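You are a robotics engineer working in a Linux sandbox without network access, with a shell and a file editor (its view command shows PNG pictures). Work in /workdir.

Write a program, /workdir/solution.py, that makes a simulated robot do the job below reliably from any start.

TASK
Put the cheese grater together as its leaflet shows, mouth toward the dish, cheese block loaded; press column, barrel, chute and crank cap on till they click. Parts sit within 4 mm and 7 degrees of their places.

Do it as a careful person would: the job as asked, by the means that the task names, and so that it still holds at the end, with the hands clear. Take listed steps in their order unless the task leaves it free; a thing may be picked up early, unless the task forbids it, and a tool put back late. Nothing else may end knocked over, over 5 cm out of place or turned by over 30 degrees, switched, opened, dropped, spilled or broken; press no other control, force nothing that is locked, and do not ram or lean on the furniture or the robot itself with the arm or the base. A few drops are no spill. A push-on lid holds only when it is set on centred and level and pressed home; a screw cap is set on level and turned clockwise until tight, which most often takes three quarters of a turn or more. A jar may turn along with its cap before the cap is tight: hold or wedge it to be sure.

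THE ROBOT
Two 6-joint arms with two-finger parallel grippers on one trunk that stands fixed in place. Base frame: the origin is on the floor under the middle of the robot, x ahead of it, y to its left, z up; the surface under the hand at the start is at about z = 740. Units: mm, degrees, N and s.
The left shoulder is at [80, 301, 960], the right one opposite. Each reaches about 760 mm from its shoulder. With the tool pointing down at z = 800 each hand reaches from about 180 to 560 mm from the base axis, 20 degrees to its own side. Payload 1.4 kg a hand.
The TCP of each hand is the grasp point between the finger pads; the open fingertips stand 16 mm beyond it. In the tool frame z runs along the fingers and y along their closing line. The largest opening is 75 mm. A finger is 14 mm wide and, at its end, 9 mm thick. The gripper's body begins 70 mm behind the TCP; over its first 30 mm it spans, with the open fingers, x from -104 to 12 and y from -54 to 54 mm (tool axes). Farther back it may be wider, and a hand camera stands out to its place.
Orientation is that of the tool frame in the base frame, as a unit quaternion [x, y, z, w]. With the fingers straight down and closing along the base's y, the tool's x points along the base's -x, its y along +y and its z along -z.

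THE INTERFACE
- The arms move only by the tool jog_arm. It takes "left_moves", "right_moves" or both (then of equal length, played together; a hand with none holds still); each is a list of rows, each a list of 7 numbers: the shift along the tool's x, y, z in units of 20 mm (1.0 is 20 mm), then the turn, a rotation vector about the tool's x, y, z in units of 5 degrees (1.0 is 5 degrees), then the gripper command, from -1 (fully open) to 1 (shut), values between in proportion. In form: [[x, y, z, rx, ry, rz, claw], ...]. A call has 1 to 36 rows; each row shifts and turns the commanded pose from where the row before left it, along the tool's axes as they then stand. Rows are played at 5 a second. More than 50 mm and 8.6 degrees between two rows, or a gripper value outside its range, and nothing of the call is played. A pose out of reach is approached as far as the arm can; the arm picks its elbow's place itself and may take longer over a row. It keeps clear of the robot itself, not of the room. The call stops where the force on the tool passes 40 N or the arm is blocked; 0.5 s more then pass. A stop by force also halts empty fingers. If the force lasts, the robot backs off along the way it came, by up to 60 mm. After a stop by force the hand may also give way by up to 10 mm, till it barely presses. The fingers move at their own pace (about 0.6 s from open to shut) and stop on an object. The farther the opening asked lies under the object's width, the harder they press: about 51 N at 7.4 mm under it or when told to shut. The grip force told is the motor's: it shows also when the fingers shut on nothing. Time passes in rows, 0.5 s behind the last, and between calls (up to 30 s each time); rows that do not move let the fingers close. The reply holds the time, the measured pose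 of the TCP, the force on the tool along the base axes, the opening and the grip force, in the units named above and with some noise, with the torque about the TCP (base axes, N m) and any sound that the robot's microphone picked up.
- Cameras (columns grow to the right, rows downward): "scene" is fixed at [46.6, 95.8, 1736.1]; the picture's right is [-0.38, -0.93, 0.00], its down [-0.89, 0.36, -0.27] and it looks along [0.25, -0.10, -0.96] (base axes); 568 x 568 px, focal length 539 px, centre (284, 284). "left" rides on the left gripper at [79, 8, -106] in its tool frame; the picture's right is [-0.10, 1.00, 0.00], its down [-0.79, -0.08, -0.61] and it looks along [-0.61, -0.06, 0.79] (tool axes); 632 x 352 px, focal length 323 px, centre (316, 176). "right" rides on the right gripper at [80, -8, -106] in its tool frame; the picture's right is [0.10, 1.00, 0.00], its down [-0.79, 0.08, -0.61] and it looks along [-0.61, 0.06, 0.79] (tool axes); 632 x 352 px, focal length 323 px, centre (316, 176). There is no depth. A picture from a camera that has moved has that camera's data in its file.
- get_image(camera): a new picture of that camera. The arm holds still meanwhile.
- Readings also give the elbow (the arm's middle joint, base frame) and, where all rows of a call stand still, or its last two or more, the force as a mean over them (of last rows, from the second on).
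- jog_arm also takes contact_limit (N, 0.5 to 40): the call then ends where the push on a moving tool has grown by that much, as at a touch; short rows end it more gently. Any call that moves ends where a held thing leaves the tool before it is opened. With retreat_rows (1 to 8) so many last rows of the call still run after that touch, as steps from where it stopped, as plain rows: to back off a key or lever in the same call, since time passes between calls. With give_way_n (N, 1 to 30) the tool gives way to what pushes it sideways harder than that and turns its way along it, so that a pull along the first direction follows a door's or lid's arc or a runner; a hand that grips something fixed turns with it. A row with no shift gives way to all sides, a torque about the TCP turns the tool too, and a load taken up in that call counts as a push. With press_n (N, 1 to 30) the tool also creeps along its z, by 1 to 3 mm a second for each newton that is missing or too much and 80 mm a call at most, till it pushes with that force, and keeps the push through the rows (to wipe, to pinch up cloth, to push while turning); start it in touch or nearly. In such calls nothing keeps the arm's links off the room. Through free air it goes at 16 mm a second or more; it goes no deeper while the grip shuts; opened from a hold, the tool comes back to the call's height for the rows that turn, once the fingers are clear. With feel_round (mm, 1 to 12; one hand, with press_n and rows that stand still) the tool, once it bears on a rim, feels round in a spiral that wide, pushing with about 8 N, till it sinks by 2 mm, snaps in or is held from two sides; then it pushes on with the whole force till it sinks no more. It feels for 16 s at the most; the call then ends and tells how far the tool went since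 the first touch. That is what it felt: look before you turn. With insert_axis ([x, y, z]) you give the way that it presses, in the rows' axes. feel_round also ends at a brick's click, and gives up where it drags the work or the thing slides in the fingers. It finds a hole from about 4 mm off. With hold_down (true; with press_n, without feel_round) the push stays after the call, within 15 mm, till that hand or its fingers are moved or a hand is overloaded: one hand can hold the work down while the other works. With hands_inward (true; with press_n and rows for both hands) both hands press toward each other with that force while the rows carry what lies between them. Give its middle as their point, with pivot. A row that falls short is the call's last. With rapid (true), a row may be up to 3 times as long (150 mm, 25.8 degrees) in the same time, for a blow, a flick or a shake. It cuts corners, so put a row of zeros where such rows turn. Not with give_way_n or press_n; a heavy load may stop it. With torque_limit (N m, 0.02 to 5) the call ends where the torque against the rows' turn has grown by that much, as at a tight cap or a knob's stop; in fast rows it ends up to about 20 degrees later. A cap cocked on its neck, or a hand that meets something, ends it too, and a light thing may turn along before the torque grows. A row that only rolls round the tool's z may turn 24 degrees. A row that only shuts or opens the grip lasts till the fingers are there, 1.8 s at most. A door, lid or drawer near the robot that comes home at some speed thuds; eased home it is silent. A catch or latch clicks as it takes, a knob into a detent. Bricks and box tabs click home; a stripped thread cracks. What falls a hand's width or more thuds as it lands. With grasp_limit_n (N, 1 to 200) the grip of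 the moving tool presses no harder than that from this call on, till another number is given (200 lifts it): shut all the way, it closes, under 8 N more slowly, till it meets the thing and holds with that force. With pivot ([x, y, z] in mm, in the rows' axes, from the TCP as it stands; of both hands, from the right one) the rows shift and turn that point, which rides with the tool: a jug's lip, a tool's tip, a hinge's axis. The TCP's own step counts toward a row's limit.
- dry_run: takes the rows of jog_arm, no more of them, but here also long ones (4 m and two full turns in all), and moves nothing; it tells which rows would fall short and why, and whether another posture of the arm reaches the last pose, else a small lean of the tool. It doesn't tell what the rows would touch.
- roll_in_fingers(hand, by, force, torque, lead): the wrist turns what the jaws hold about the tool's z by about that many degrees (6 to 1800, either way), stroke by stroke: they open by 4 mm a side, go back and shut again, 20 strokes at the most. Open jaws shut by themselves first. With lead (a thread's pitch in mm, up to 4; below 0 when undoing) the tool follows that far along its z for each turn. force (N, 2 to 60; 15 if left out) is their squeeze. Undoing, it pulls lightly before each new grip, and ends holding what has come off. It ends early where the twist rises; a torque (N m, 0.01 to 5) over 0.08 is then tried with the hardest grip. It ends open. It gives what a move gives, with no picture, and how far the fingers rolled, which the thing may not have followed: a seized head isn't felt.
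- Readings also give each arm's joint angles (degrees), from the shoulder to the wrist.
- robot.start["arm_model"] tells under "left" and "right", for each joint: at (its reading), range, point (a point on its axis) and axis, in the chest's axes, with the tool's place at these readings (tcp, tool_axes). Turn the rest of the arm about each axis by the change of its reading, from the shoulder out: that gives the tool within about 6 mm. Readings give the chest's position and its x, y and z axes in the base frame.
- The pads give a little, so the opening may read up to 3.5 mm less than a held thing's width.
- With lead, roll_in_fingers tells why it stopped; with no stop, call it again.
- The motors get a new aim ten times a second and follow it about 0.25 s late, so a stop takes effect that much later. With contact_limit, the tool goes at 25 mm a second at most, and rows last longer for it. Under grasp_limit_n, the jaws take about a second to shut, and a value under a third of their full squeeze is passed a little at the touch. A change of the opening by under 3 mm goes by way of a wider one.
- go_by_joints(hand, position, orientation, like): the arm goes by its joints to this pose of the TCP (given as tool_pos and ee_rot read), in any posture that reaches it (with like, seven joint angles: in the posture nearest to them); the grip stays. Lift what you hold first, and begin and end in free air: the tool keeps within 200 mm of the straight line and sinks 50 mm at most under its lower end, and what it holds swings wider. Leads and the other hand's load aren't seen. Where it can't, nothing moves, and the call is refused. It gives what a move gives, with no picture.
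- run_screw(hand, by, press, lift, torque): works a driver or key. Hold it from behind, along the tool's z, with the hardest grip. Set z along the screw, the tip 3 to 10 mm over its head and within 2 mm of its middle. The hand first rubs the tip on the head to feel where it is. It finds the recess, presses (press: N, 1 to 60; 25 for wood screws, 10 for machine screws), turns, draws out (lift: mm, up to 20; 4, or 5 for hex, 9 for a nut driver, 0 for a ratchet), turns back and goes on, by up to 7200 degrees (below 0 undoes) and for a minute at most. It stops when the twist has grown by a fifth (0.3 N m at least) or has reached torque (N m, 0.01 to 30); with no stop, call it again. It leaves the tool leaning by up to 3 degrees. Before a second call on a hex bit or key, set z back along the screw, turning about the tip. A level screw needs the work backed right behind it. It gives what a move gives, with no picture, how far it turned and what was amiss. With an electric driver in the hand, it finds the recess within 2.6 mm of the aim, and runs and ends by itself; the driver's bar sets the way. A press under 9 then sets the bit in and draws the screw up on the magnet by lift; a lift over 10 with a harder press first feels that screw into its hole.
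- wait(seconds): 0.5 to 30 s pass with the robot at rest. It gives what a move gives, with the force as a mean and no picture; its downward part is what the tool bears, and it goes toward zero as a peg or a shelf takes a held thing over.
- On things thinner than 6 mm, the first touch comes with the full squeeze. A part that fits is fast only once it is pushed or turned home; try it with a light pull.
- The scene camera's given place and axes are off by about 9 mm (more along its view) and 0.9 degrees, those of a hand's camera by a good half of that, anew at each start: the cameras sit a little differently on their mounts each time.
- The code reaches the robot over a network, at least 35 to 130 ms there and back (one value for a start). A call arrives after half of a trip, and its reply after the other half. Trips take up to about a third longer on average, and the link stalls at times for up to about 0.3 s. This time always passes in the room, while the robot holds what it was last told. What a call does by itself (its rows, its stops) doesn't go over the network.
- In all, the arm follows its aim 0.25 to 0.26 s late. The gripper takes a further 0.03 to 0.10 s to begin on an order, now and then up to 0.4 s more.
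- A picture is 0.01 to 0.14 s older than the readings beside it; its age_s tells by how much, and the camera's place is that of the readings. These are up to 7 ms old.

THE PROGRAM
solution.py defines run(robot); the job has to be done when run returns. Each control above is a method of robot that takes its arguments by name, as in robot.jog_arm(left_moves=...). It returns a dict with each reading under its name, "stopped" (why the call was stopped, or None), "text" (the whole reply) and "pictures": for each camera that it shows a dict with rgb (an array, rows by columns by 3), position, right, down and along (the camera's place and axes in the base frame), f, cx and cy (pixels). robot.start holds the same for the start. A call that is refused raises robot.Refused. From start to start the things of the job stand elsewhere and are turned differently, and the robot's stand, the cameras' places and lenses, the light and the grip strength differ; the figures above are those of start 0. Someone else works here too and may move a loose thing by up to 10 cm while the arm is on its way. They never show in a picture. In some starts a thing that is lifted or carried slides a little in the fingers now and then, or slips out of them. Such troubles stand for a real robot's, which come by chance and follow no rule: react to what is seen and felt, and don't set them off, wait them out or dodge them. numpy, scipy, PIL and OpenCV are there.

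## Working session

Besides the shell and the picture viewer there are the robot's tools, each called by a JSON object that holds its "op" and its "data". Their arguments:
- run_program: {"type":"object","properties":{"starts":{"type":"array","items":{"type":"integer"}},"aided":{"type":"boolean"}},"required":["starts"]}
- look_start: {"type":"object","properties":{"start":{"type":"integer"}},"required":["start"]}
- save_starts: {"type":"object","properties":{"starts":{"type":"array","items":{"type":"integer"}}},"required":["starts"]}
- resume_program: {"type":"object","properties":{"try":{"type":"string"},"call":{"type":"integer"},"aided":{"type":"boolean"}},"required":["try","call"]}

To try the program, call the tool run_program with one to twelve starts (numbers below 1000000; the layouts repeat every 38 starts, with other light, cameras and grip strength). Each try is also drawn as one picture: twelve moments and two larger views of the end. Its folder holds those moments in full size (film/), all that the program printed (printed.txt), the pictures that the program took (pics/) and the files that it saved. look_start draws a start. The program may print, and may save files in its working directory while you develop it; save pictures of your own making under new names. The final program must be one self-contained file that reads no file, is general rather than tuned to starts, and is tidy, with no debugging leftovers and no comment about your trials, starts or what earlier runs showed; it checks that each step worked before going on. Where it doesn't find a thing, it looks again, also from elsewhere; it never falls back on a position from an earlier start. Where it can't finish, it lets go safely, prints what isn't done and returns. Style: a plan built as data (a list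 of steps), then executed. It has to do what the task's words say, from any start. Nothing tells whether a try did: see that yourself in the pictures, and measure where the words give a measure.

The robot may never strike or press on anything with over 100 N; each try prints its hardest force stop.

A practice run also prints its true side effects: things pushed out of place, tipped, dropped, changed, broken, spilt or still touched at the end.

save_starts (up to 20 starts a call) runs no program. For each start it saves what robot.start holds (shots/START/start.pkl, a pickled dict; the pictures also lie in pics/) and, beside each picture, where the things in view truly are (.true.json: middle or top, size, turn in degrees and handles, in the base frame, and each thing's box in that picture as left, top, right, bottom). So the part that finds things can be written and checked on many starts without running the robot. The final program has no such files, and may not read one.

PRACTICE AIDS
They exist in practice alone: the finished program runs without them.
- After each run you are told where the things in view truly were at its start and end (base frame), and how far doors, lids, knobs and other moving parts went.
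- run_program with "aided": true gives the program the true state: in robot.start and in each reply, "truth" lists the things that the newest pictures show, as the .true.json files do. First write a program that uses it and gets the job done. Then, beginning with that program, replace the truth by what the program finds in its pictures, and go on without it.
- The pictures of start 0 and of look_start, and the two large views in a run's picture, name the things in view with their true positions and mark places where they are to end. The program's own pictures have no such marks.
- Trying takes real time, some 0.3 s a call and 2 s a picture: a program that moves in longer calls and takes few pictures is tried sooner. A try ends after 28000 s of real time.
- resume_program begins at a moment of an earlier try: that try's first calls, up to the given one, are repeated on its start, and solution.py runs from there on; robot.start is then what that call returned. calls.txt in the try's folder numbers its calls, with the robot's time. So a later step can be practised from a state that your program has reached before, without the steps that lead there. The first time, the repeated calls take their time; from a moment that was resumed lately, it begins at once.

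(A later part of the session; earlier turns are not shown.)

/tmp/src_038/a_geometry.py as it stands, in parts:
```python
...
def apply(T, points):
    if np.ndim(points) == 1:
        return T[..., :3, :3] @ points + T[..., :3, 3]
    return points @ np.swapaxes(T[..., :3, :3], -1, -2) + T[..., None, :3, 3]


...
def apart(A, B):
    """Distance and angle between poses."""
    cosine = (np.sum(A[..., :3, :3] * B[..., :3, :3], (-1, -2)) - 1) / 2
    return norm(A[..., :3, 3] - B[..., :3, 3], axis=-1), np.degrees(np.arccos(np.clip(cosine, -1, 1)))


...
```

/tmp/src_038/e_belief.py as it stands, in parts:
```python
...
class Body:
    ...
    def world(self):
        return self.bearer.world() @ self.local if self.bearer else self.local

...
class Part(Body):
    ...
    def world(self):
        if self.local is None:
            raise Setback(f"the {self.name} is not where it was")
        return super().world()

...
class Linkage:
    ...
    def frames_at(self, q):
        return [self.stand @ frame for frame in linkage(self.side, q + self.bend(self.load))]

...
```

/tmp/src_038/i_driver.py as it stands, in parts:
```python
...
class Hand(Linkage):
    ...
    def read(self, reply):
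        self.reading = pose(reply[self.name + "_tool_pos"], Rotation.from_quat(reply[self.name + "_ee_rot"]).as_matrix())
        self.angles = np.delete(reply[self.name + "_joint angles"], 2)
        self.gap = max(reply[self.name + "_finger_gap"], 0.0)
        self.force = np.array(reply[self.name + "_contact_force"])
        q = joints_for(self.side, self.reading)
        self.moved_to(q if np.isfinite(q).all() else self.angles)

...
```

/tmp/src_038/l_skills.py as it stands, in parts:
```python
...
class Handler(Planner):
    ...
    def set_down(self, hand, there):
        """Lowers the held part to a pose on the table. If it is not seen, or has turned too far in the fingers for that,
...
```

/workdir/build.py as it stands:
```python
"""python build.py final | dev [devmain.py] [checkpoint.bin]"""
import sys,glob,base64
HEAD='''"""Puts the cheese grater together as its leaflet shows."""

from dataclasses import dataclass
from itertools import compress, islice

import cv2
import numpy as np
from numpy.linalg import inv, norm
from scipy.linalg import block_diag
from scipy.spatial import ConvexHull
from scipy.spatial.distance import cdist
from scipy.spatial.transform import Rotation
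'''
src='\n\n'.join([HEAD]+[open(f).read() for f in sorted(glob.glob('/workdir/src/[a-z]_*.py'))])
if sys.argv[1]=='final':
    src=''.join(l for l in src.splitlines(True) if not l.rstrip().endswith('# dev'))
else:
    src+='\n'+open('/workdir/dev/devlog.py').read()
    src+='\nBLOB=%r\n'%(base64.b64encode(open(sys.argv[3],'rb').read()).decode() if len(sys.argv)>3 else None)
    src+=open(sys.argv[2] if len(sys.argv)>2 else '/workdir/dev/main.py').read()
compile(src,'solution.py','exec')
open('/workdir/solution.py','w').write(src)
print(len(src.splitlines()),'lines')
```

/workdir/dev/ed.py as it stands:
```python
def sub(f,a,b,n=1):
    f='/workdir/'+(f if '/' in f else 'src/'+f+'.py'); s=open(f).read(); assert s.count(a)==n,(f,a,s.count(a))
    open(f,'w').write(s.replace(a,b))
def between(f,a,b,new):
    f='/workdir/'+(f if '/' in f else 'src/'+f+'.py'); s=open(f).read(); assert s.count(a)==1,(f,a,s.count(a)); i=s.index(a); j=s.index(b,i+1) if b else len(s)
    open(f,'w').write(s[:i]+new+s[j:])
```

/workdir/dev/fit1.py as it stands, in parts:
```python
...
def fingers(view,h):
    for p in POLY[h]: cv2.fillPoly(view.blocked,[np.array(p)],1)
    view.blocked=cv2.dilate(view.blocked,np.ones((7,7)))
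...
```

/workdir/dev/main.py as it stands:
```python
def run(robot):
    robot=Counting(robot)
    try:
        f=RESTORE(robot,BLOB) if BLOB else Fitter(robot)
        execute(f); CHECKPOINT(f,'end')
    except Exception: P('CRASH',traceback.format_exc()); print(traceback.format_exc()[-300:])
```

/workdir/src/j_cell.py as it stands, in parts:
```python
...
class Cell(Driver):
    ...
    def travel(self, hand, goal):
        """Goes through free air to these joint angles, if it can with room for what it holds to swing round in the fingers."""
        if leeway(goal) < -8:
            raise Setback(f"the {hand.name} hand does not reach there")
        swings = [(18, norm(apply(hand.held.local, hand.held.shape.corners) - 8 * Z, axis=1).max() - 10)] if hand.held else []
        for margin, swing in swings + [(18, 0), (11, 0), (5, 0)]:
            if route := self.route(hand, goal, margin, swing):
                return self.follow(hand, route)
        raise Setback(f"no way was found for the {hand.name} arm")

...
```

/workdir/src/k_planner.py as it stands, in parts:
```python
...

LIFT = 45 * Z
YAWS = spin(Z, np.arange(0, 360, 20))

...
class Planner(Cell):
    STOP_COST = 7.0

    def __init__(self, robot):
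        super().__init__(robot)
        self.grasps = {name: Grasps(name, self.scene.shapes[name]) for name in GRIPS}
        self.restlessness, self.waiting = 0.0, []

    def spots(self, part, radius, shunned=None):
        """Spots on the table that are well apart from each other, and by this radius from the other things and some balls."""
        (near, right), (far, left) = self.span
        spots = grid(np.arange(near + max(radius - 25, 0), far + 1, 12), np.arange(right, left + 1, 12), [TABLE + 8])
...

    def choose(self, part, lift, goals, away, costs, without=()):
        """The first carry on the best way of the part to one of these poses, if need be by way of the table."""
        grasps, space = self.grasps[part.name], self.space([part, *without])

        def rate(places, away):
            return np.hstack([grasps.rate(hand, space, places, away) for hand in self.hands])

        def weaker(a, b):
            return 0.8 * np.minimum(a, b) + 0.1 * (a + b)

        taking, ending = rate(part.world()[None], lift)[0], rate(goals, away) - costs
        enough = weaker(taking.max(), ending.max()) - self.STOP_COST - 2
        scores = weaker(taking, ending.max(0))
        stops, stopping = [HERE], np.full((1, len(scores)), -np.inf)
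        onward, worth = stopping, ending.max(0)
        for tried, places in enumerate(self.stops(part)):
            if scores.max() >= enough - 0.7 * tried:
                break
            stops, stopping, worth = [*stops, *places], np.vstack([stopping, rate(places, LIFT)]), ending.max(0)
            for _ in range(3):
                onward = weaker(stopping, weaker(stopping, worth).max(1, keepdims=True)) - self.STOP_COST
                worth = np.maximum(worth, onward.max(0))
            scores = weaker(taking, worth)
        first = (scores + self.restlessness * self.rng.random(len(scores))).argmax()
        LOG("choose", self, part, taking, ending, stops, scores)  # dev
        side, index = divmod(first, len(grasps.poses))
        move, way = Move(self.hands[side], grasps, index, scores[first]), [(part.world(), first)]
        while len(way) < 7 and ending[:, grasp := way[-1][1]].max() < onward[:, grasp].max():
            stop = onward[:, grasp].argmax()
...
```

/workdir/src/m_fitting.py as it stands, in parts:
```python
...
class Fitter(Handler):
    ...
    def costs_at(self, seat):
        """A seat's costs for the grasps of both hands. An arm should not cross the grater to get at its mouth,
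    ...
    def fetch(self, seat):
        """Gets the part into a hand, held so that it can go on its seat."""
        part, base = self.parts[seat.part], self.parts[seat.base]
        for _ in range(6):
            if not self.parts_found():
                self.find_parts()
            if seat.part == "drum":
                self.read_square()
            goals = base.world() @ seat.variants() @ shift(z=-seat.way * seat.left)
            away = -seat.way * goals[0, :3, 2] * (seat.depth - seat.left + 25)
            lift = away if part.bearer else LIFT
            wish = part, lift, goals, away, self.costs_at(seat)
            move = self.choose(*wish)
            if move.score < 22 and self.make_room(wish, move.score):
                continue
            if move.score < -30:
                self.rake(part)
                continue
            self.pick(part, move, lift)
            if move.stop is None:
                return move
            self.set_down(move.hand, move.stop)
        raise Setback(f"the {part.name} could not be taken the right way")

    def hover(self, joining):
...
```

```bash
cd /workdir; cat src/i_driver.py; sed -n 85,142p src/g_space.py
```

```text
# ---------------------------------------------------------------- moving the arms

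class Hand(Linkage):
    """One arm. Each joint trails its aim by `lag` degrees: by its friction, and by what it pushes.

    `haven` is a pose in free air to which the hand can go straight back."""

    FRICTION = np.array([0.08, 0.16, 0.15, 0.6, 0.55, 0.5])
    STIFFNESS = np.array([6, 6, 6, 0.45, 0.45, 0.45])

    def __init__(self, belief, name, start):
        super().__init__(belief, SIDES[name])
        self.name, self.claw, self.lag = name, -1.0, np.zeros(6)
        self.held, self.move, self.grip = None, None, 0.0
        self.read(start)
        self.haven = self.world()
        picture = start["pictures"][name]
        given = pose(picture["position"], Rotation.from_matrix(np.c_[picture["right"], picture["down"], picture["along"]]).as_matrix())
        self.camera = Body(belief)
        self.camera.put(self, inv(self.reading) @ given, spread(3, 3, 7, 0.3, 0.3, 0.3))

    def read(self, reply):
        self.reading = pose(reply[self.name + "_tool_pos"], Rotation.from_quat(reply[self.name + "_ee_rot"]).as_matrix())
        self.angles = np.delete(reply[self.name + "_joint angles"], 2)
        self.gap = max(reply[self.name + "_finger_gap"], 0.0)
        self.force = np.array(reply[self.name + "_contact_force"])
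        q = joints_for(self.side, self.reading)
        self.moved_to(q if np.isfinite(q).all() else self.angles)

    def notice_loss(self):
        """Gives up what it held if the fingers have shut on nothing; tells whether they have."""
        lost = self.held is not None and self.gap < 2
        if lost:
            self.held.lose(toppled=True)
            self.held = None
        return lost

    def load_balls(self):
        """The balls of the fingers and of what they hold."""
        load = [carried(self.held.local, self.held.shape.balls)] if self.held else []
        return np.vstack([finger_balls(self.gap), *load])

    def balls(self):
        return arm_balls(self.frames, self.load_balls())

    def idle_lag(self, turns=0.0):
        return np.clip(self.lag + turns, -self.FRICTION, self.FRICTION)

    def hang_free(self, travelled):
        """Takes it that the tool touches nothing. The aims scatter from move to move, so a short one tells only a share."""
        self.lag += min(0.3 + travelled / 22, 1) * (self.idle_lag() - self.lag)

    def turns_for(self, target, point, force=np.zeros(3)):
        """How the aims must change for a point of the tool to reach its place in a true pose, and to push there.

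        A wrist joint is not turned back for a trifle: the big joints make up for it."""
        here = apply(self.world(), point)
        levers = np.array([np.cross(T[:3, :3] @ axis, here - T[:3, 3]) for T, axis in zip(self.frames, joint_axes(self.side))]).T
        turns = self.joints_at(target) - self.joints_at(self.world())
        if not np.isfinite(turns).all():
            raise Setback(f"the {self.name} hand does not reach there")
        turns[3:] *= ((turns * self.lag > 0) | (np.abs(turns) > 0.5))[3:]
        miss = apply(target, point) - apply(self.frames_at(self.q + turns)[-1], point)
        turns[:3] += np.linalg.lstsq(np.radians(levers[:, :3]), miss, rcond=0.06)[0]
        turns += force @ levers / 1000 / self.STIFFNESS
        return np.where(np.abs(turns) > 0.02, turns + self.FRICTION * np.sign(turns), self.idle_lag()) - self.lag


@dataclass
class Track:
    """A hand's straight way to a true pose of its TCP. `point` of the tool is kept on it, and pushes with `push`.

    `backing` is the track of another hand that holds against the push; the aim lies `bias` beside the track."""
    hand: Hand
    end: np.ndarray
    way: np.ndarray
    point: np.ndarray
    backing: "Track" = None
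    push: float = 0.0
    idle: float = 2.5
    bias: np.ndarray = (0, 0, 0)

    def at(self, short):
        return pose(-short * self.way) @ self.end

    def miss(self):
        return apply(self.end, self.point) - apply(self.hand.world(), self.point)

    def short(self):
        return self.miss() @ self.way

    def aside(self):
        return self.miss() - self.short() * self.way

    def yield_sideways(self):
        """Moves the track over to where the point is."""
        self.end = pose(-self.aside()) @ self.end

    def resistance(self):
        return max(-self.hand.force @ self.way - self.idle, 0)

    def yielded(self):
        return max(self.backing.left(), 0) if self.backing else 0

    def gap(self):
        """How far there is to go, with what the backing has yielded."""
        return self.short() + self.yielded()

    def left(self):
        """How far there truly is to go, allowing also for the arm's bending."""
        return self.gap() + BENDING * self.resistance()

    def turns(self, short):
        return self.hand.turns_for(pose(self.bias) @ self.at(short), self.point, self.push * self.way)


class Driver:
    """Plays paths on the robot and keeps the readings up to date."""

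    ROW = np.array([20.0, 20, 20, 5, 5, 5])

    def __init__(self, robot, belief):
        self.robot, self.clicks, self.pops = robot, 0, 0
        self.hands = [Hand(belief, name, robot.start) for name in SIDES]

    def other(self, hand):
        return self.hands[hand is self.hands[0]]

    def listen(self, reply):
        """Counts the joints that have snapped shut, and those that have popped open."""
        heard = " ".join(line for line in reply["text"].splitlines() if line.startswith("heard"))
        self.clicks, self.pops = self.clicks + heard.count("snap"), self.pops + heard.count("pop")

    def jog(self, paths, still=1, **options):
        """Takes the aims of each hand's joints through a list of changes, and then stands still for some rows."""
        rows, angles = {}, {hand: hand.angles for hand in paths}
        for hand, path in paths.items():
            poses = linkage(hand.side, hand.q + hand.lag + np.vstack([np.zeros(6), *path]))[-1]
            steps = [to_step(step) for step in inv(poses[:-1]) @ poses[1:]] + [np.zeros(6)] * still
            rows[hand.name + "_moves"] = [[*map(float, step / self.ROW), hand.claw] for step in steps]
        for first in range(0, len(steps), 36):
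            try:
                reply = self.robot.jog_arm(**{name: moves[first:first + 36] for name, moves in rows.items()}, **options)
            except self.robot.Refused as refusal:
                raise Setback(f"a move was refused: {refusal}") from refusal
            for hand in self.hands:
                hand.read(reply)
            self.listen(reply)
            LOG("jog", self, rows, options, reply)  # dev
            if reply["stopped"]:
                for hand in paths:
                    hand.lag = np.zeros(6)
                if any(len(path) or hand.held for hand, path in paths.items()):
                    raise Setback(f"a move was stopped: {reply['stopped']}")
        for hand, path in paths.items():
            hand.lag = hand.lag + (path[-1] if len(path) else 0) - (hand.angles - angles[hand])

    def nudge(self, turns):
        """Changes the aims of each hand's joints in a straight line."""
        count = max(int(np.abs(turn * (1.5, 1.5, 1.3, 0.8, 0.7, 0.5)).max() / 2.5) for turn in turns.values()) + 1
        self.jog({hand: np.outer(np.arange(1, count + 1) / count, turn) for hand, turn in turns.items()})

    def set_gap(self, hand, gap, **options):
        claw = float(np.clip(1 - 2 * gap / OPEN, -1, 1))
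        if claw != hand.claw:
            hand.claw = claw
            self.jog({hand: []}, still=3, **options)

    def follow(self, hand, route):
        """Goes through joint angles in free air, easing in and out."""
        line = np.vstack([joint_line(a, b, 0.3) for a, b in zip(route, route[1:])])
        readings = linkage(hand.side, line)[-1]
        distances, angles = apart(readings[:-1], readings[1:])
        along = np.r_[0, np.cumsum(np.maximum(distances / (26 if hand.held else 36), angles / 6.5))]
        rows, at = [line[0]], 0.0
        while at < along[-1]:
            at += min(1, 0.35 + 0.5 * at, 0.2 + 0.4 * (along[-1] - at))
            rows.append(line[min(np.searchsorted(along, at), len(along) - 1)])
        hand.lag = hand.idle_lag()
        try:
            self.jog({hand: np.array(rows[1:] or rows) - line[0]})
        finally:
            hand.haven = hand.world()
        for turns in np.diff(rows, axis=0):
            hand.lag = hand.idle_lag(turns)

    def step_to(self, hand, target, point=np.zeros(3)):
        """One short move through free air to a true pose of the TCP."""
        way = target[:3, 3] - hand.world()[:3, 3]
        self.nudge({hand: hand.turns_for(target, point)})
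        LOG("step", self, hand, target, point)  # dev
        if norm(hand.force) > 13 and hand.force @ unit(way) < -8 and (target - hand.world())[:3, 3] @ unit(way) > 1.5:
            self.relax(hand)
            raise Setback(f"the {hand.name} hand met something")
        hand.hang_free(norm(way))

    def creep(self, hand, target, pace, point=np.zeros(3)):
        """Goes straight to a true pose in short moves, each of which makes up for the last one's error."""
        start = hand.world()
        step = to_step(inv(start) @ target)
        count = int(max(norm(step[:3]) / pace, norm(step[3:]) / 6)) + 1
        for k in range(1, count + 1):
            self.step_to(hand, start @ from_step(step * k / count), point)

    def line_up(self, track, short, within, pace):
        """Comes to a place on a track, with the track's point this near to the line."""
        self.creep(track.hand, track.at(short), pace, track.point)
        track.idle += min(track.resistance(), 6)
        for tries in range(8):
            misses = norm(track.aside()), 0.5 * abs(track.short() - short), 0.5 * apart(track.hand.world(), track.end)[1]
            if max(misses) < within * (1 + 0.1 * tries):
                break
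            self.step_to(track.hand, track.at(short), track.point)

    def slide(self, track, short, newtons, pace):
        """Goes on along a track till it is this short of the end, a joint is heard, or this force gets it no farther."""
        heard, stalls = self.clicks + self.pops, 0
        for _ in range(80):
            before = track.gap()
            if track.left() < short + 0.3 or self.clicks + self.pops > heard or stalls > 1 or track.resistance() > newtons + 2:
                break
            step = np.clip(track.left() - short, 0.8, pace)
            self.nudge({track.hand: track.turns(track.short() - step)})
            LOG("slide", self, track)  # dev
            if before - track.gap() > 0.45 * step:
                track.push, stalls = max(track.push - 1, 0), 0
            else:
                stalls += track.push >= newtons - 2
                track.push = min(1.15 * track.push + 1.5, newtons - 2)

    def feel_round(self, track, short, reach, twist):
        """Slides in a spiral over a rim, twisting to and fro, till the track goes on to this depth; tells whether it did."""
        hand, centre, yielded = track.hand, apply(track.end, track.point), track.yielded()
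        end, rim, first, drag, pops = track.end, track.gap(), unit(np.cross(track.way, (0.6, 0.5, 0.6))), 1.0, self.pops
        for k in range(int(np.pi * reach ** 2)):
            if track.left() < short or self.pops > pops:
                break
            radius, reached = np.sqrt((k + 1) / np.pi), min(track.gap(), rim)
            aside = radius * turning(360 * radius * track.way) @ first
            track.end = pose(centre + aside) @ spin(track.way, twist * np.sin(1.1 * k)) @ pose(-centre) @ end
            wanted = track.aside()
            self.nudge({hand: hand.turns_for(track.at(reached - yielded - 0.7), track.point, 1.5 * track.way + drag * unit(wanted))})
            drag = np.clip(drag + 1.5 * track.aside() @ wanted / (wanted @ wanted + 0.2) - 0.2, 0, 3.5)
            LOG("feel", self, track, aside, drag)  # dev
            if reached - track.gap() > 0.9:
                track.yield_sideways()
                self.slide(track, short - 1.5, 4, 1.5)
        track.yield_sideways()
        return track.left() < short

    def squeeze(self, track, newtons):
        """Pushes harder and harder till a joint is heard. The backing keeps its place and pushes back no harder than that."""
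        backing, heard, excess = track.backing, self.clicks + self.pops, 0.0
        for side in (track, backing):
            side.yield_sideways()
            side.bias = np.zeros(3)
        for push in np.arange(2, newtons, 1.5):
            if self.clicks + self.pops > heard or max(norm(hand.force) for hand in self.hands) > 29:
                break
            excess = np.clip(excess + 0.4 * (backing.resistance() - track.resistance() - 5), 0, 0.5 * push)
            track.push, backing.push = push, push - excess
            for side in (track, backing):
                side.bias = np.clip(side.bias + 0.5 * side.aside(), (-4, -4, -1), (4, 4, 1))
            self.nudge({track.hand: track.turns(track.short() - 0.5), backing.hand: backing.turns(-BENDING * backing.push)})
            LOG("slide", self, track)  # dev
            LOG("slide", self, backing)  # dev

    def pulls_free(self, track):
        """Whether a light pull takes a hand well back along its track."""
        back = Track(track.hand, track.at(track.short() + 12), -track.way, track.point)
        self.slide(back, 0, 4, 2)
        LOG("pull", self, round(back.short(), 1))  # dev
        free = back.short() < 3
        self.relax(track.hand)
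        return free

    def relax(self, *hands):
        """Takes the push off."""
        for share in (0.5, 0.7, 1, 1, 1):
            if all(np.all(np.abs(hand.lag) < hand.FRICTION + 0.08) for hand in hands):
                break
            self.nudge({hand: -share * hand.lag for hand in hands})

    def picture(self, hand):
        self.jog({hand: []})
        reply = self.robot.get_image(camera=hand.name)
        self.listen(reply)
        if "heard" in reply["text"]: LOG("heard in picture", self, reply["text"][-100:])  # dev
        picture = reply["pictures"][hand.name]
        return View(picture["rgb"], picture["f"], (picture["cx"] - 0.5, picture["cy"] - 0.5))
        self.room, self.balls, self.shaky = room, balls, shaky
        self.placed = [(shape, inv(there), apply(there, shape.middle)) for shape, there in placed]
        self.top = max((apply(there, shape.corners)[:, 2].max() for shape, there in placed), default=TABLE)

    def clearance(self, balls, enough=20.0, table=True):
        flat = balls.reshape(-1, 4)
        centres, (x, y, z, radii) = flat[:, :3], flat.T.copy()
        gaps = np.minimum(self.room.distance(centres), z - TABLE if table else np.inf) - radii
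        low = np.flatnonzero(z - radii < self.top + enough)
        x, y, z, reach = x[low], y[low], z[low], radii[low] + enough
        for shape, into, (a, b, c) in self.placed:
            near = low[(x - a) ** 2 + (y - b) ** 2 + (z - c) ** 2 < (1.25 * shape.radius + reach) ** 2]
            gap = shape.distance(apply(into, centres[near])) - radii[near]
            gaps[near] = np.minimum(gaps[near], gap - np.clip(0.75 * gap, 0, 3.5 * (shape in self.shaky)))
        if self.balls is not None:
            big = self.balls[self.balls[:, 3] > 7]
            gaps = np.minimum(gaps, (cdist(big[:, :3], centres) - big[:, 3:]).min(0) - radii - 12)
        return np.minimum(gaps.reshape(balls.shape[:-1]).min(-1), enough)


def joint_line(a, b, degrees):
    return np.linspace(a, b, int(np.abs((b - a) * (1.5, 1.5, 1.2, 0.8, 0.6, 0.5)).max() / degrees) + 2)


def find_route(clearance, start, goal, rng, margin):
    """Joint angles to pass through, found by growing a tree from either end; `clearance` gives a row of distances for each.

    The way keeps `margin` mm from everything, except near its ends."""
    ends = clearance(np.array([start, goal]))

    def free(a, b):
        line = joint_line(a, b, 1.5)
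        wanted = [end - 2 + 2.5 * np.abs(line - q).max(1)[:, None] for end, q in zip(ends, (start, goal))]
        return np.all(clearance(line) > np.minimum(np.min(wanted, 0), margin))

    trees, route = [[[start]], [[goal]]], [start, goal] if free(start, goal) else None
    for attempt in range(900):
        if route:
            break
        aim = start + (goal - start) * rng.uniform(-0.1, 1.1) + rng.normal(size=6) * (10 + attempt / 15) * (0.6, 1, 1, 1, 1, 1)
        aim = np.clip(aim - (0, 10, 0, 0, 0, 0), LOWEST + (5, 5, 30, 5, 15, 5), HIGHEST - (5, 5, 5, 5, 15, 5))
        reached = []
        for tree in trees:
            branch = min(tree, key=lambda branch: norm(branch[-1] - aim))
            near = branch[-1] + (aim - branch[-1]) * min(1, 12 / norm(aim - branch[-1]))
            if free(branch[-1], near):
                reached += [branch + [aim]] * int(free(near, aim))
                tree.append(branch + [aim if reached and reached[-1][0] is branch[0] else near])
        if len(reached) == 2:
            route = reached[0] + reached[1][-2::-1]
    if route is None:
        return None
    route = [q for a, b in zip(route, route[1:]) for q in np.linspace(a, b, 5)[:-1]] + [goal]
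    for _ in range(60):
        i, j = sorted(rng.integers(len(route), size=2))
        if j > i + 1 and free(route[i], route[j]):
            del route[i + 1:j]
    return route
```

```bash
cd /workdir; python - <<'E'
exec(open('/workdir/dev/ed.py').read())
sub('j_cell','''        """Goes through free air to these joint angles, if it can with room for what it holds to swing round in the fingers."""''','''        """Goes through free air to these joint angles; on a long way, if it can, with room for what it holds to swing round in the fingers."""''')
sub('j_cell','''        swings = [(18, norm(apply(hand.held.local, hand.held.shape.corners) - 8 * Z, axis=1).max() - 10)] if hand.held else []
''','''        far = hand.held and apart(hand.world(), hand.frames_at(goal)[-1])[0] > 60
        swings = [(18, norm(apply(hand.held.local, hand.held.shape.corners) - 8 * Z, axis=1).max() - 10)] if far else []
''')
sub('k_planner','''    STOP_COST = 7.0

''','')
sub('k_planner','''LIFT = 45 * Z
''','''LIFT, STOP_COST = 45 * Z, 7.0
''')
sub('k_planner','def choose(self, part, lift, goals, away, costs, without=()):','def choose(self, part, lift, goals, away, costs, stop_cost=STOP_COST, without=()):')
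sub('k_planner','ending.max()) - self.STOP_COST - 2','ending.max()) - stop_cost - 2')
sub('k_planner','keepdims=True)) - self.STOP_COST','keepdims=True)) - stop_cost')
sub('m_fitting','''        """Gets the part into a hand, held so that it can go on its seat."""
        part, base = self.parts[seat.part], self.parts[seat.base]
        for _ in range(6):''','''        """Gets the part into a hand, held so that it can go on its seat. The more stops it has made, the less it likes another."""
        part, base = self.parts[seat.part], self.parts[seat.base]
        stop_cost = STOP_COST
        for stops in range(6):''')
sub('m_fitting','wish = part, lift, goals, away, self.costs_at(seat)','wish = part, lift, goals, away, self.costs_at(seat), stop_cost')
sub('m_fitting','''            self.set_down(move.hand, move.stop)
        raise''','''            self.set_down(move.hand, move.stop)
            stop_cost += min(stops, 1) * 4
        raise''')
E
grep -n STOP_COST src/*; python build.py dev; python dev/lint.py | tail -5; export OMP_NUM_THREADS=1 OPENBLAS_NUM_THREADS=1; (FK=a timeout 500 python dev/fake.py 9 25 > /tmp/fa.txt 2>&1 &) ; FK=b timeout 500 python dev/fake.py 30 22; cat /tmp/fa.txt; grep CHOOSE /tmp/fka/log.txt | grep drum | tail -12
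```

```text
src/k_planner.py:3:LIFT, STOP_COST = 45 * Z, 7.0
src/k_planner.py:68:    def choose(self, part, lift, goals, away, costs, stop_cost=STOP_COST, without=()):
src/m_fitting.py:41:        stop_cost = STOP_COST
2714 lines
unused local hides {'_eye'}
unused local persistent_id {'s'}
unused local reducer_override {'s'}
unused local persistent_load {'s'}
long [1024, 1191, 1583, 1855, 2619, 2626, 2655, 2660, 2668, 2674, 2676, 2678, 2680, 2684, 2700, 2703]
the grater is put together
30 calls 441 secs 277
the grater is put together
22 calls 441 secs 24
the grater is put together
9 calls 564 secs 57
the grater is put together
25 calls 511 secs 82
[234 0s] CHOOSE drum [354.5 198.2 767.6] yaw -164 tilt 92  take 37 end 35 direct 19 stops 1 score 21
[123 0s] CHOOSE drum [484. 148. 740.] yaw 147 tilt 0  take 37 end 35 direct -inf stops 1002 score 19
[123 0s] CHOOSE drum [484. 148. 740.] yaw 147 tilt 0  take 37 end 35 direct -inf stops 463 score 23
[149 0s] CHOOSE drum [507.2 249.  740. ] yaw 81 tilt 0  take 37 end 35 direct -inf stops 694 score 21
[149 0s] CHOOSE drum [507.2 249.  740. ] yaw 81 tilt 0  take 37 end 35 direct -inf stops 78 score 27
[149 0s] CHOOSE drum [507.2 249.  740. ] yaw 81 tilt 0  take 37 end 35 direct -inf stops 309 score 24
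[149 0s] CHOOSE drum [507.2 249.  740. ] yaw 81 tilt 0  take 37 end 35 direct -inf stops 309 score 24
[149 0s] CHOOSE drum [507.2 249.  740. ] yaw 81 tilt 0  take 37 end 35 direct -inf stops 309 score 24
[149 0s] CHOOSE drum [507.2 249.  740. ] yaw 81 tilt 0  take 37 end 35 direct -inf stops 78 score 27
[177 0s] CHOOSE drum [507.2 249.  740. ] yaw 82 tilt 0  take 37 end 35 direct -inf stops 386 score 23
[204 0s] CHOOSE drum [302.5 206.2 767.6] yaw -164 tilt 92  take 37 end 35 direct 11 stops 78 score 25
[231 0s] CHOOSE drum [510.9   9.8 767.6] yaw -124 tilt 92  take 37 end 35 direct 35 stops 1 score 35
```

```bash
cd /workdir; cat dev/main.py | head -20; grep -n "truth" dev/devlog.py | head; rm -rf /tmp/src_039; cp -r src /tmp/src_039
```

```text
def run(robot):
    robot=Counting(robot)
    try:
        f=RESTORE(robot,BLOB) if BLOB else Fitter(robot)
        execute(f); CHECKPOINT(f,'end')
    except Exception: P('CRASH',traceback.format_exc()); print(traceback.format_exc()[-300:])
5:_S=dict(calls=0,truth={},f=None,t=0,n=0)
18:            tr=out.get('truth')
21:                    if t['name'] in _NAMES: _S['truth'][_NAMES[t['name']]]=(_S['calls'],t)
26:    if n not in _S['truth']: return ''
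27:    c,t=_S['truth'][n]; return f"truth@{c} {t['centre']} yaw {t['yaw']} tilt {t['tilt']} z {t['foot_top_z']}"
36:        t=[l for l in r['text'].splitlines() if l and not re.match(r'(left|right|time|chest|truth)',l)]
41:        for n,(k,t) in _S['truth'].items():
```

{"op": "run_program", "data": {"starts": [320,321,332,334,323,312,349,340,326,329,337,313], "aided": true}}

```text
start 320: the program ran to its end; ended at 1734 s after 1277 calls; force stops 0; side effects: none; picture: runs/039_start320/film.png
truly, at the start (base frame, mm): grater foot middle [491.0, 142.0, 758.0], turned 180.0 degrees; cheese dish middle [462.0, -83.0, 757.0], turned -47.0 degrees; grater drum middle [557.0, 290.0, 788.0], turned 94.0 degrees; grater crank middle [675.0, -12.0, 759.0], turned 102.0 degrees; cheese block middle [624.0, -101.0, 758.0], turned 95.0 degrees; cheese pusher middle [457.0, 15.0, 771.0], turned -173.0 degrees; grater column middle [527.0, 362.0, 774.0], turned -17.0 degrees; grater barrel middle [457.0, 255.0, 783.0], turned -160.0 degrees; crank cap middle [369.0, 87.0, 747.0], turned 100.0 degrees; feed chute middle [344.0, -67.0, 761.0], turned -91.0 degrees; cast iron pot middle [435.0, -485.0, 778.0], turned -90.0 degrees; mill hopper middle [465.0, -280.0, 770.0], turned 0.0 degrees; sieve disc middle [400.0, -665.0, 751.0], turned 90.0 degrees; cross bar middle [630.0, -460.0, 751.0], turned -180.0 degrees; mill paddle middle [535.0, -670.0, 786.0], turned 120.0 degrees
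truly, at the end (base frame, mm): grater foot middle [533.0, 131.0, 758.0], turned -92.0 degrees; cheese dish middle [535.0, 167.0, 770.0], turned -21.0 degrees; grater drum middle [531.0, 84.0, 860.0], turned -179.0 degrees; grater crank middle [532.0, 38.0, 834.0], turned 23.0 degrees; cheese pusher middle [532.0, 84.0, 952.0], turned 86.0 degrees; grater column middle [531.0, 86.0, 793.0], turned -91.0 degrees; grater barrel middle [531.0, 90.0, 856.0], turned -92.0 degrees; crank cap middle [529.0, 37.0, 860.0], turned -5.0 degrees; feed chute middle [531.0, 85.0, 914.0], turned -94.0 degrees; mill hopper middle [465.0, -280.0, 770.0], turned 0.0 degrees; cast iron pot middle [435.0, -485.0, 778.0], turned -90.0 degrees
setback: the foot is not seen where it was
the grater is put together

start 321: the program ran to its end; ended at 1703 s after 1287 calls; force stops 1, the hardest at 40 N; side effects: none; picture: runs/039_start321/film.png
truly, at the start (base frame, mm): grater foot middle [414.0, 147.0, 758.0], turned 100.0 degrees; cheese dish middle [354.0, 346.0, 757.0], turned 36.0 degrees; grater drum middle [591.0, 90.0, 788.0], turned 173.0 degrees; grater crank middle [588.0, -31.0, 759.0], turned -42.0 degrees; cheese block middle [496.0, -113.0, 758.0], turned 171.0 degrees; cheese pusher middle [320.0, -95.0, 771.0], turned 80.0 degrees; grater column middle [301.0, 161.0, 774.0], turned 80.0 degrees; grater barrel middle [486.0, 313.0, 783.0], turned -46.0 degrees; crank cap middle [402.0, -90.0, 747.0], turned 178.0 degrees; feed chute middle [502.0, -32.0, 761.0], turned -150.0 degrees; cast iron pot middle [385.0, -485.0, 778.0], turned -90.0 degrees; mill hopper middle [415.0, -280.0, 770.0], turned 0.0 degrees; sieve disc middle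 [350.0, -665.0, 751.0], turned 90.0 degrees; cross bar middle [580.0, -460.0, 751.0], turned -180.0 degrees; mill paddle middle [485.0, -670.0, 786.0], turned 120.0 degrees
truly, at the end (base frame, mm): grater foot middle [410.0, 115.0, 758.0], turned 113.0 degrees; cheese dish middle [425.0, 82.0, 770.0], turned 1.0 degrees; grater drum middle [392.0, 157.0, 860.0], turned 59.0 degrees; grater crank middle [374.0, 200.0, 835.0], turned -52.0 degrees; cheese pusher middle [393.0, 155.0, 952.0], turned 111.0 degrees; grater column middle [392.0, 156.0, 793.0], turned 114.0 degrees; grater barrel middle [394.0, 152.0, 856.0], turned 112.0 degrees; crank cap middle [374.0, 200.0, 861.0], turned 25.0 degrees; feed chute middle [392.0, 156.0, 914.0], turned -69.0 degrees; mill hopper middle [415.0, -280.0, 770.0], turned 0.0 degrees; cast iron pot middle [385.0, -485.0, 778.0], turned -90.0 degrees
setback: the drum is not seen where it was
the grater is put together

start 332: the program ran to its end; ended at 1356 s after 977 calls; force stops 0; side effects: none; picture: runs/039_start332/film.png
truly, at the start (base frame, mm): grater foot middle [354.0, 47.0, 758.0], turned -121.0 degrees; cheese dish middle [531.0, 144.0, 757.0], turned 53.0 degrees; grater drum middle [331.0, 224.0, 788.0], turned -179.0 degrees; grater crank middle [520.0, -171.0, 759.0], turned -119.0 degrees; cheese block middle [262.0, -153.0, 758.0], turned 6.0 degrees; cheese pusher middle [514.0, -32.0, 771.0], turned -104.0 degrees; grater column middle [260.0, 282.0, 774.0], turned 129.0 degrees; grater barrel middle [477.0, 306.0, 783.0], turned 64.0 degrees; crank cap middle [231.0, -64.0, 747.0], turned 99.0 degrees; feed chute middle [329.0, -119.0, 761.0], turned -44.0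 degrees; mill hopper middle [365.0, -280.0, 770.0], turned 0.0 degrees; cheese grater leaflet middle [724.0, 185.0, 873.0], turned -92.0 degrees
truly, at the end (base frame, mm): grater foot middle [359.0, 49.0, 758.0], turned -114.0 degrees; cheese dish middle [373.0, 80.0, 770.0], turned -35.0 degrees; grater drum middle [340.0, 6.0, 860.0], turned -27.0 degrees; grater crank middle [323.0, -37.0, 834.0], turned -1.0 degrees; cheese block middle [340.0, 9.0, 903.0], turned 66.0 degrees; cheese pusher middle [342.0, 7.0, 952.0], turned -115.0 degrees; grater column middle [341.0, 8.0, 793.0], turned 156.0 degrees; grater barrel middle [342.0, 11.0, 856.0], turned -115.0 degrees; crank cap middle [321.0, -36.0, 860.0], turned 156.0 degrees; feed chute middle [341.0, 7.0, 914.0], turned -115.0 degrees; mill hopper middle [365.0, -280.0, 770.0], turned 0.0 degrees; cast iron pot middle [335.0, -485.0, 778.0], turned -90.0 degrees
the grater is put together

start 334: the program ran to its end; ended at 1290 s after 959 calls; force stops 0; side effects: none; picture: runs/039_start334/film.png
truly, at the start (base frame, mm): grater foot middle [288.0, 81.0, 758.0], turned 6.0 degrees; cheese dish middle [357.0, -56.0, 757.0], turned -119.0 degrees; grater drum middle [270.0, 331.0, 788.0], turned -103.0 degrees; grater crank middle [410.0, 318.0, 759.0], turned 16.0 degrees; cheese block middle [456.0, 121.0, 758.0], turned -9.0 degrees; cheese pusher middle [327.0, -147.0, 771.0], turned 155.0 degrees; grater column middle [271.0, 209.0, 774.0], turned -143.0 degrees; grater barrel middle [357.0, 213.0, 783.0], turned -142.0 degrees; crank cap middle [517.0, 33.0, 747.0], turned 61.0 degrees; feed chute middle [475.0, -83.0, 761.0], turned -137.0 degrees; mill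 hopper middle [365.0, -280.0, 770.0], turned 0.0 degrees; cast iron pot middle [335.0, -485.0, 778.0], turned -90.0 degrees; cross bar middle [530.0, -460.0, 751.0], turned -180.0 degrees; sieve disc middle [300.0, -665.0, 751.0], turned 90.0 degrees; mill paddle middle [435.0, -670.0, 786.0], turned 120.0 degrees; mill crank middle [535.0, -641.0, 760.0], turned -90.0 degrees
truly, at the end (base frame, mm): grater foot middle [289.0, 69.0, 758.0], turned -75.0 degrees; cheese dish middle [280.0, 103.0, 770.0], turned -143.0 degrees; grater drum middle [301.0, 23.0, 860.0], turned 14.0 degrees; grater crank middle [312.0, -22.0, 834.0], turned 106.0 degrees; cheese pusher middle [299.0, 25.0, 952.0], turned 105.0 degrees; grater column middle [300.0, 26.0, 793.0], turned -165.0 degrees; grater barrel middle [299.0, 29.0, 856.0], turned -76.0 degrees; crank cap middle [312.0, -22.0, 860.0], turned 13.0 degrees; feed chute middle [300.0, 25.0, 914.0], turned -74.0 degrees; mill hopper middle [365.0, -280.0, 770.0], turned 0.0 degrees; cast iron pot middle [335.0, -485.0, 778.0], turned -90.0 degrees
the grater is put together

start 323: the program ran to its end; ended at 1496 s after 1086 calls; force stops 0; side effects: none; picture: runs/039_start323/film.png
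truly, at the start (base frame, mm): grater foot middle [421.0, 177.0, 758.0], turned -20.0 degrees; cheese dish middle [629.0, 60.0, 757.0], turned -114.0 degrees; grater drum middle [652.0, 178.0, 788.0], turned -75.0 degrees; grater crank middle [593.0, -100.0, 759.0], turned 164.0 degrees; cheese block middle [387.0, -165.0, 758.0], turned -144.0 degrees; cheese pusher middle [388.0, -105.0, 771.0], turned 155.0 degrees; grater column middle [424.0, 327.0, 774.0], turned -109.0 degrees; grater barrel middle [544.0, 326.0, 783.0], turned -125.0 degrees; crank cap middle [505.0, 10.0, 747.0], turned -110.0 degrees; feed chute middle [444.0, -29.0, 761.0], turned 72.0 degrees; cast iron pot middle [435.0, -485.0, 778.0], turned -90.0 degrees; mill hopper middle [465.0, -280.0, 770.0], turned 0.0 degrees; sieve disc middle [400.0, -665.0, 751.0], turned 90.0 degrees; cross bar middle [630.0, -460.0, 751.0], turned -180.0 degrees; mill paddle middle [535.0, -670.0, 786.0], turned 120.0 degrees
truly, at the end (base frame, mm): grater foot middle [417.0, 168.0, 758.0], turned -65.0 degrees; cheese dish middle [403.0, 200.0, 770.0], turned -87.0 degrees; grater drum middle [437.0, 124.0, 860.0], turned 20.0 degrees; grater crank middle [458.0, 83.0, 835.0], turned 58.0 degrees; cheese pusher middle [436.0, 128.0, 952.0], turned 114.0 degrees; grater column middle [436.0, 127.0, 793.0], turned -155.0 degrees; grater barrel middle [434.0, 130.0, 856.0], turned -64.0 degrees; crank cap middle [457.0, 82.0, 861.0], turned -156.0 degrees; feed chute middle [436.0, 127.0, 914.0], turned 115.0 degrees; mill hopper middle [464.0, -280.0, 770.0], turned 0.0 degrees; cast iron pot middle [435.0, -485.0, 778.0], turned -90.0 degrees
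the grater is put together

start 312: the program ran to its end; ended at 1653 s after 1338 calls; force stops 0; side effects: none; picture: runs/039_start312/film.png
truly, at the start (base frame, mm): grater foot middle [380.0, 102.0, 758.0], turned -52.0 degrees; cheese dish middle [522.0, 295.0, 757.0], turned -14.0 degrees; grater drum middle [579.0, 134.0, 788.0], turned 100.0 degrees; grater crank middle [510.0, 128.0, 759.0], turned 82.0 degrees; cheese block middle [307.0, -65.0, 758.0], turned -57.0 degrees; cheese pusher middle [462.0, -111.0, 771.0], turned -154.0 degrees; grater column middle [590.0, 212.0, 774.0], turned -9.0 degrees; grater barrel middle [415.0, 286.0, 783.0], turned 59.0 degrees; crank cap middle [364.0, -166.0, 747.0], turned 140.0 degrees; feed chute middle [527.0, 21.0, 761.0], turned -54.0 degrees; mill hopper middle [415.0, -280.0, 770.0], turned 0.0 degrees; cast iron pot middle [385.0, -485.0, 778.0], turned -90.0 degrees
truly, at the end (base frame, mm): grater foot middle [380.0, 101.0, 758.0], turned -52.0 degrees; cheese dish middle [359.0, 131.0, 770.0], turned -4.0 degrees; grater drum middle [409.0, 64.0, 860.0], turned 40.0 degrees; grater crank middle [434.0, 25.0, 835.0], turned -157.0 degrees; cheese pusher middle [406.0, 66.0, 952.0], turned 127.0 degrees; grater column middle [408.0, 66.0, 793.0], turned -53.0 degrees; grater barrel middle [405.0, 69.0, 856.0], turned -53.0 degrees; crank cap middle [437.0, 27.0, 861.0], turned 38.0 degrees; feed chute middle [408.0, 66.0, 914.0], turned -53.0 degrees; mill hopper middle [415.0, -280.0, 770.0], turned 0.0 degrees; cast iron pot middle [385.0, -485.0, 778.0], turned -90.0 degrees
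setback: the cap did not click
the grater is put together

start 349: the program ran to its end; ended at 1535 s after 1238 calls; force stops 0; side effects: none; picture: runs/039_start349/film.png
truly, at the start (base frame, mm): grater foot middle [465.0, 163.0, 758.0], turned -88.0 degrees; cheese dish middle [643.0, 134.0, 757.0], turned 166.0 degrees; grater drum middle [491.0, 407.0, 788.0], turned 169.0 degrees; grater crank middle [507.0, 21.0, 759.0], turned -92.0 degrees; cheese block middle [380.0, -26.0, 758.0], turned -96.0 degrees; cheese pusher middle [647.0, -96.0, 771.0], turned -62.0 degrees; grater column middle [409.0, 367.0, 774.0], turned 121.0 degrees; grater barrel middle [602.0, 286.0, 783.0], turned -62.0 degrees; crank cap middle [429.0, -82.0, 747.0], turned 80.0 degrees; feed chute middle [442.0, 0.0, 761.0], turned -54.0 degrees; cast iron pot middle [485.0, -435.0, 778.0], turned -90.0 degrees; mill hopper middle [515.0, -230.0, 770.0], turned 0.0 degrees; sieve disc middle [450.0, -615.0, 751.0], turned 90.0 degrees; mill paddle middle [585.0, -620.0, 786.0], turned 120.0 degrees; cross bar middle [680.0, -410.0, 751.0], turned -180.0 degrees
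truly, at the end (base frame, mm): grater foot middle [465.0, 162.0, 758.0], turned -88.0 degrees; cheese dish middle [464.0, 197.0, 770.0], turned 107.0 degrees; grater drum middle [467.0, 115.0, 860.0], turned 4.0 degrees; grater crank middle [473.0, 69.0, 835.0], turned 20.0 degrees; cheese pusher middle [466.0, 118.0, 952.0], turned -88.0 degrees; grater column middle [467.0, 117.0, 793.0], turned 2.0 degrees; grater barrel middle [466.0, 121.0, 856.0], turned -87.0 degrees; crank cap middle [470.0, 68.0, 860.0], turned -176.0 degrees; feed chute middle [467.0, 117.0, 914.0], turned -88.0 degrees; mill hopper middle [515.0, -230.0, 770.0], turned 0.0 degrees; cast iron pot middle [485.0, -435.0, 778.0], turned -90.0 degrees
setback: the chute is not seen where it was
setback: the cap did not go in
the grater is put together

start 340: the program ran to its end; ended at 1302 s after 584 calls; force stops 0; side effects: none; picture: runs/039_start340/film.png
truly, at the start (base frame, mm): grater foot middle [389.0, 179.0, 758.0], turned -97.0 degrees; cheese dish middle [366.0, 388.0, 757.0], turned -108.0 degrees; grater drum middle [574.0, 407.0, 788.0], turned -1.0 degrees; grater crank middle [659.0, 178.0, 759.0], turned -124.0 degrees; cheese block middle [482.0, 278.0, 758.0], turned -2.0 degrees; cheese pusher middle [585.0, 153.0, 771.0], turned 133.0 degrees; grater column middle [569.0, 264.0, 774.0], turned 36.0 degrees; grater barrel middle [651.0, 299.0, 783.0], turned -17.0 degrees; crank cap middle [489.0, 142.0, 747.0], turned 160.0 degrees; feed chute middle [355.0, 19.0, 761.0], turned -12.0 degrees; mill hopper middle [465.0, -180.0, 770.0], turned 0.0 degrees
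truly, at the end (base frame, mm): grater foot middle [403.0, 240.0, 758.0], turned -99.0 degrees; cheese dish middle [370.0, 300.0, 775.0], turned -101.0 degrees; grater drum middle [574.0, 407.0, 788.0], turned -1.0 degrees; grater crank middle [659.0, 178.0, 759.0], turned -124.0 degrees; cheese block middle [482.0, 278.0, 758.0], turned -2.0 degrees; cheese pusher middle [585.0, 153.0, 771.0], turned 133.0 degrees; grater column middle [438.0, 17.0, 774.0], turned 40.0 degrees; grater barrel middle [651.0, 299.0, 783.0], turned -17.0 degrees; crank cap middle [489.0, 142.0, 747.0], turned 160.0 degrees; feed chute middle [355.0, 19.0, 761.0], turned -12.0 degrees; cast iron pot middle [435.0, -385.0, 778.0], turned -90.0 degrees; mill hopper middle [465.0, -180.0, 770.0], turned 0.0 degrees; sieve disc middle [400.0, -565.0, 751.0], turned 90.0 degrees
setback: the foot is not where it was
setback: the left hand met something
setback: not found: dish
setback: the dish is not seen where it was
setback: not found: dish
setback: no way was found to take the dish
setback: no way was found to take the dish
setback: no way was found to take the dish
setback: no way was found to take the dish
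setback: no way was found to take the dish
setback: no way was found to take the dish
setback: no way was found to take the dish
setback: no way was found to take the dish
setback: no way was found to take the dish
setback: no way was found to take the dish
not done: put the dish in its place; put the column in its place; put the barrel in its place; put the drum in its place; put the crank in its place; put the cap in its place; put the chute in its place; put the cheese in its place; put the pusher in its place

start 326: the program ran to its end; ended at 1199 s after 939 calls; force stops 0; side effects: none; picture: runs/039_start326/film.png
truly, at the start (base frame, mm): grater foot middle [309.0, 225.0, 758.0], turned 98.0 degrees; cheese dish middle [431.0, 205.0, 757.0], turned -111.0 degrees; grater drum middle [548.0, 178.0, 788.0], turned 16.0 degrees; grater crank middle [461.0, 95.0, 759.0], turned 48.0 degrees; cheese block middle [335.0, -116.0, 758.0], turned 139.0 degrees; cheese pusher middle [549.0, -97.0, 771.0], turned 59.0 degrees; grater column middle [370.0, 363.0, 774.0], turned -52.0 degrees; grater barrel middle [480.0, 371.0, 783.0], turned -167.0 degrees; crank cap middle [457.0, -30.0, 747.0], turned -115.0 degrees; feed chute middle [349.0, -41.0, 761.0], turned 11.0 degrees; cast iron pot middle [335.0, -435.0, 778.0], turned -90.0 degrees; mill hopper middle [365.0, -230.0, 770.0], turned 0.0 degrees; cross bar middle [530.0, -410.0, 751.0], turned -180.0 degrees; sieve disc middle [300.0, -615.0, 751.0], turned 90.0 degrees; mill paddle middle [435.0, -620.0, 786.0], turned 120.0 degrees; mill crank middle [535.0, -591.0, 760.0], turned -90.0 degrees
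truly, at the end (base frame, mm): grater foot middle [319.0, 108.0, 758.0], turned 105.0 degrees; cheese dish middle [330.0, 74.0, 770.0], turned 43.0 degrees; grater drum middle [307.0, 154.0, 860.0], turned -165.0 degrees; grater crank middle [297.0, 200.0, 835.0], turned -5.0 degrees; cheese pusher middle [309.0, 151.0, 952.0], turned 106.0 degrees; grater column middle [308.0, 152.0, 793.0], turned -165.0 degrees; grater barrel middle [309.0, 148.0, 856.0], turned 105.0 degrees; crank cap middle [295.0, 199.0, 861.0], turned 17.0 degrees; feed chute middle [308.0, 152.0, 914.0], turned -74.0 degrees; mill hopper middle [365.0, -230.0, 770.0], turned 0.0 degrees; cast iron pot middle [335.0, -435.0, 778.0], turned -90.0 degrees; cross bar middle [530.0, -410.0, 751.0], turned -180.0 degrees
setback: the grater is not where it was
the grater is put together

start 329: the program ran to its end; ended at 1581 s after 1156 calls; force stops 0; side effects: none; picture: runs/039_start329/film.png
truly, at the start (base frame, mm): grater foot middle [368.0, 104.0, 758.0], turned 91.0 degrees; cheese dish middle [506.0, 22.0, 757.0], turned -160.0 degrees; grater drum middle [484.0, 148.0, 788.0], turned 146.0 degrees; grater crank middle [438.0, -160.0, 759.0], turned -167.0 degrees; cheese block middle [626.0, 106.0, 758.0], turned 15.0 degrees; cheese pusher middle [506.0, -79.0, 771.0], turned -73.0 degrees; grater column middle [319.0, 354.0, 774.0], turned 68.0 degrees; grater barrel middle [555.0, 309.0, 783.0], turned -109.0 degrees; crank cap middle [557.0, 165.0, 747.0], turned 153.0 degrees; feed chute middle [368.0, -80.0, 761.0], turned -75.0 degrees; mill hopper middle [415.0, -280.0, 770.0], turned 0.0 degrees; cast iron pot middle [385.0, -485.0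, 778.0], turned -90.0 degrees; cross bar middle [580.0, -460.0, 751.0], turned -180.0 degrees; sieve disc middle [350.0, -665.0, 751.0], turned 90.0 degrees; mill paddle middle [485.0, -670.0, 786.0], turned 120.0 degrees; mill crank middle [585.0, -641.0, 760.0], turned -90.0 degrees
truly, at the end (base frame, mm): grater foot middle [364.0, 86.0, 758.0], turned 97.0 degrees; cheese dish middle [368.0, 49.0, 770.0], turned 50.0 degrees; grater drum middle [358.0, 133.0, 860.0], turned -175.0 degrees; cheese pusher middle [360.0, 130.0, 952.0], turned -84.0 degrees; grater column middle [359.0, 131.0, 793.0], turned -83.0 degrees; grater barrel middle [359.0, 127.0, 856.0], turned 96.0 degrees; feed chute middle [359.0, 131.0, 914.0], turned -84.0 degrees; mill hopper middle [415.0, -280.0, 770.0], turned 0.0 degrees; cast iron pot middle [385.0, -485.0, 778.0], turned -90.0 degrees
the grater is put together

start 337: the program ran to its end; ended at 1284 s after 967 calls; force stops 0; side effects: none; picture: runs/039_start337/film.png
truly, at the start (base frame, mm): grater foot middle [398.0, 178.0, 758.0], turned 74.0 degrees; cheese dish middle [605.0, 104.0, 757.0], turned 117.0 degrees; grater drum middle [635.0, 235.0, 788.0], turned -63.0 degrees; grater crank middle [563.0, 9.0, 759.0], turned 144.0 degrees; cheese block middle [457.0, 19.0, 758.0], turned -141.0 degrees; cheese pusher middle [513.0, 113.0, 771.0], turned -45.0 degrees; grater column middle [492.0, 373.0, 774.0], turned 136.0 degrees; grater barrel middle [351.0, 388.0, 783.0], turned 94.0 degrees; crank cap middle [615.0, 355.0, 747.0], turned -6.0 degrees; feed chute middle [370.0, -53.0, 761.0], turned 38.0 degrees; cast iron pot middle [435.0, -435.0, 778.0], turned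 -90.0 degrees; mill hopper middle [465.0, -230.0, 770.0], turned 0.0 degrees; sieve disc middle [400.0, -615.0, 751.0], turned 90.0 degrees; cross bar middle [630.0, -410.0, 751.0], turned -180.0 degrees; mill paddle middle [535.0, -620.0, 786.0], turned 120.0 degrees
truly, at the end (base frame, mm): grater foot middle [410.0, 135.0, 758.0], turned 112.0 degrees; cheese dish middle [424.0, 100.0, 770.0], turned 30.0 degrees; grater drum middle [392.0, 179.0, 860.0], turned 20.0 degrees; cheese pusher middle [394.0, 177.0, 952.0], turned -70.0 degrees; grater column middle [393.0, 176.0, 793.0], turned 22.0 degrees; grater barrel middle [394.0, 173.0, 856.0], turned 110.0 degrees; feed chute middle [393.0, 177.0, 914.0], turned 110.0 degrees; mill hopper middle [465.0, -230.0, 770.0], turned 0.0 degrees; cast iron pot middle [435.0, -435.0, 778.0], turned -90.0 degrees
the grater is put together

start 313: the program ran to its end; ended at 1463 s after 1060 calls; force stops 0; side effects: none; picture: runs/039_start313/film.png
truly, at the start (base frame, mm): grater foot middle [401.0, 142.0, 758.0], turned 77.0 degrees; cheese dish middle [566.0, 192.0, 757.0], turned -145.0 degrees; grater drum middle [628.0, 6.0, 788.0], turned -99.0 degrees; grater crank middle [627.0, 323.0, 759.0], turned 172.0 degrees; cheese block middle [470.0, -131.0, 758.0], turned 55.0 degrees; cheese pusher middle [371.0, -12.0, 771.0], turned -167.0 degrees; grater column middle [508.0, 334.0, 774.0], turned 175.0 degrees; grater barrel middle [375.0, 345.0, 783.0], turned -48.0 degrees; crank cap middle [550.0, -87.0, 747.0], turned -69.0 degrees; feed chute middle [486.0, -3.0, 761.0], turned -130.0 degrees; mill hopper middle [465.0, -280.0, 770.0], turned 0.0 degrees
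truly, at the end (base frame, mm): grater foot middle [395.0, 61.0, 758.0], turned 91.0 degrees; cheese dish middle [395.0, 24.0, 770.0], turned 157.0 degrees; grater drum middle [394.0, 108.0, 860.0], turned -1.0 degrees; cheese pusher middle [396.0, 105.0, 952.0], turned -90.0 degrees; grater column middle [394.0, 106.0, 793.0], turned -179.0 degrees; grater barrel middle [394.0, 102.0, 856.0], turned 90.0 degrees; feed chute middle [394.0, 106.0, 914.0], turned 89.0 degrees; mill hopper middle [465.0, -280.0, 770.0], turned 0.0 degrees; cast iron pot middle [435.0, -485.0, 778.0], turned -90.0 degrees
the grater is put together
```

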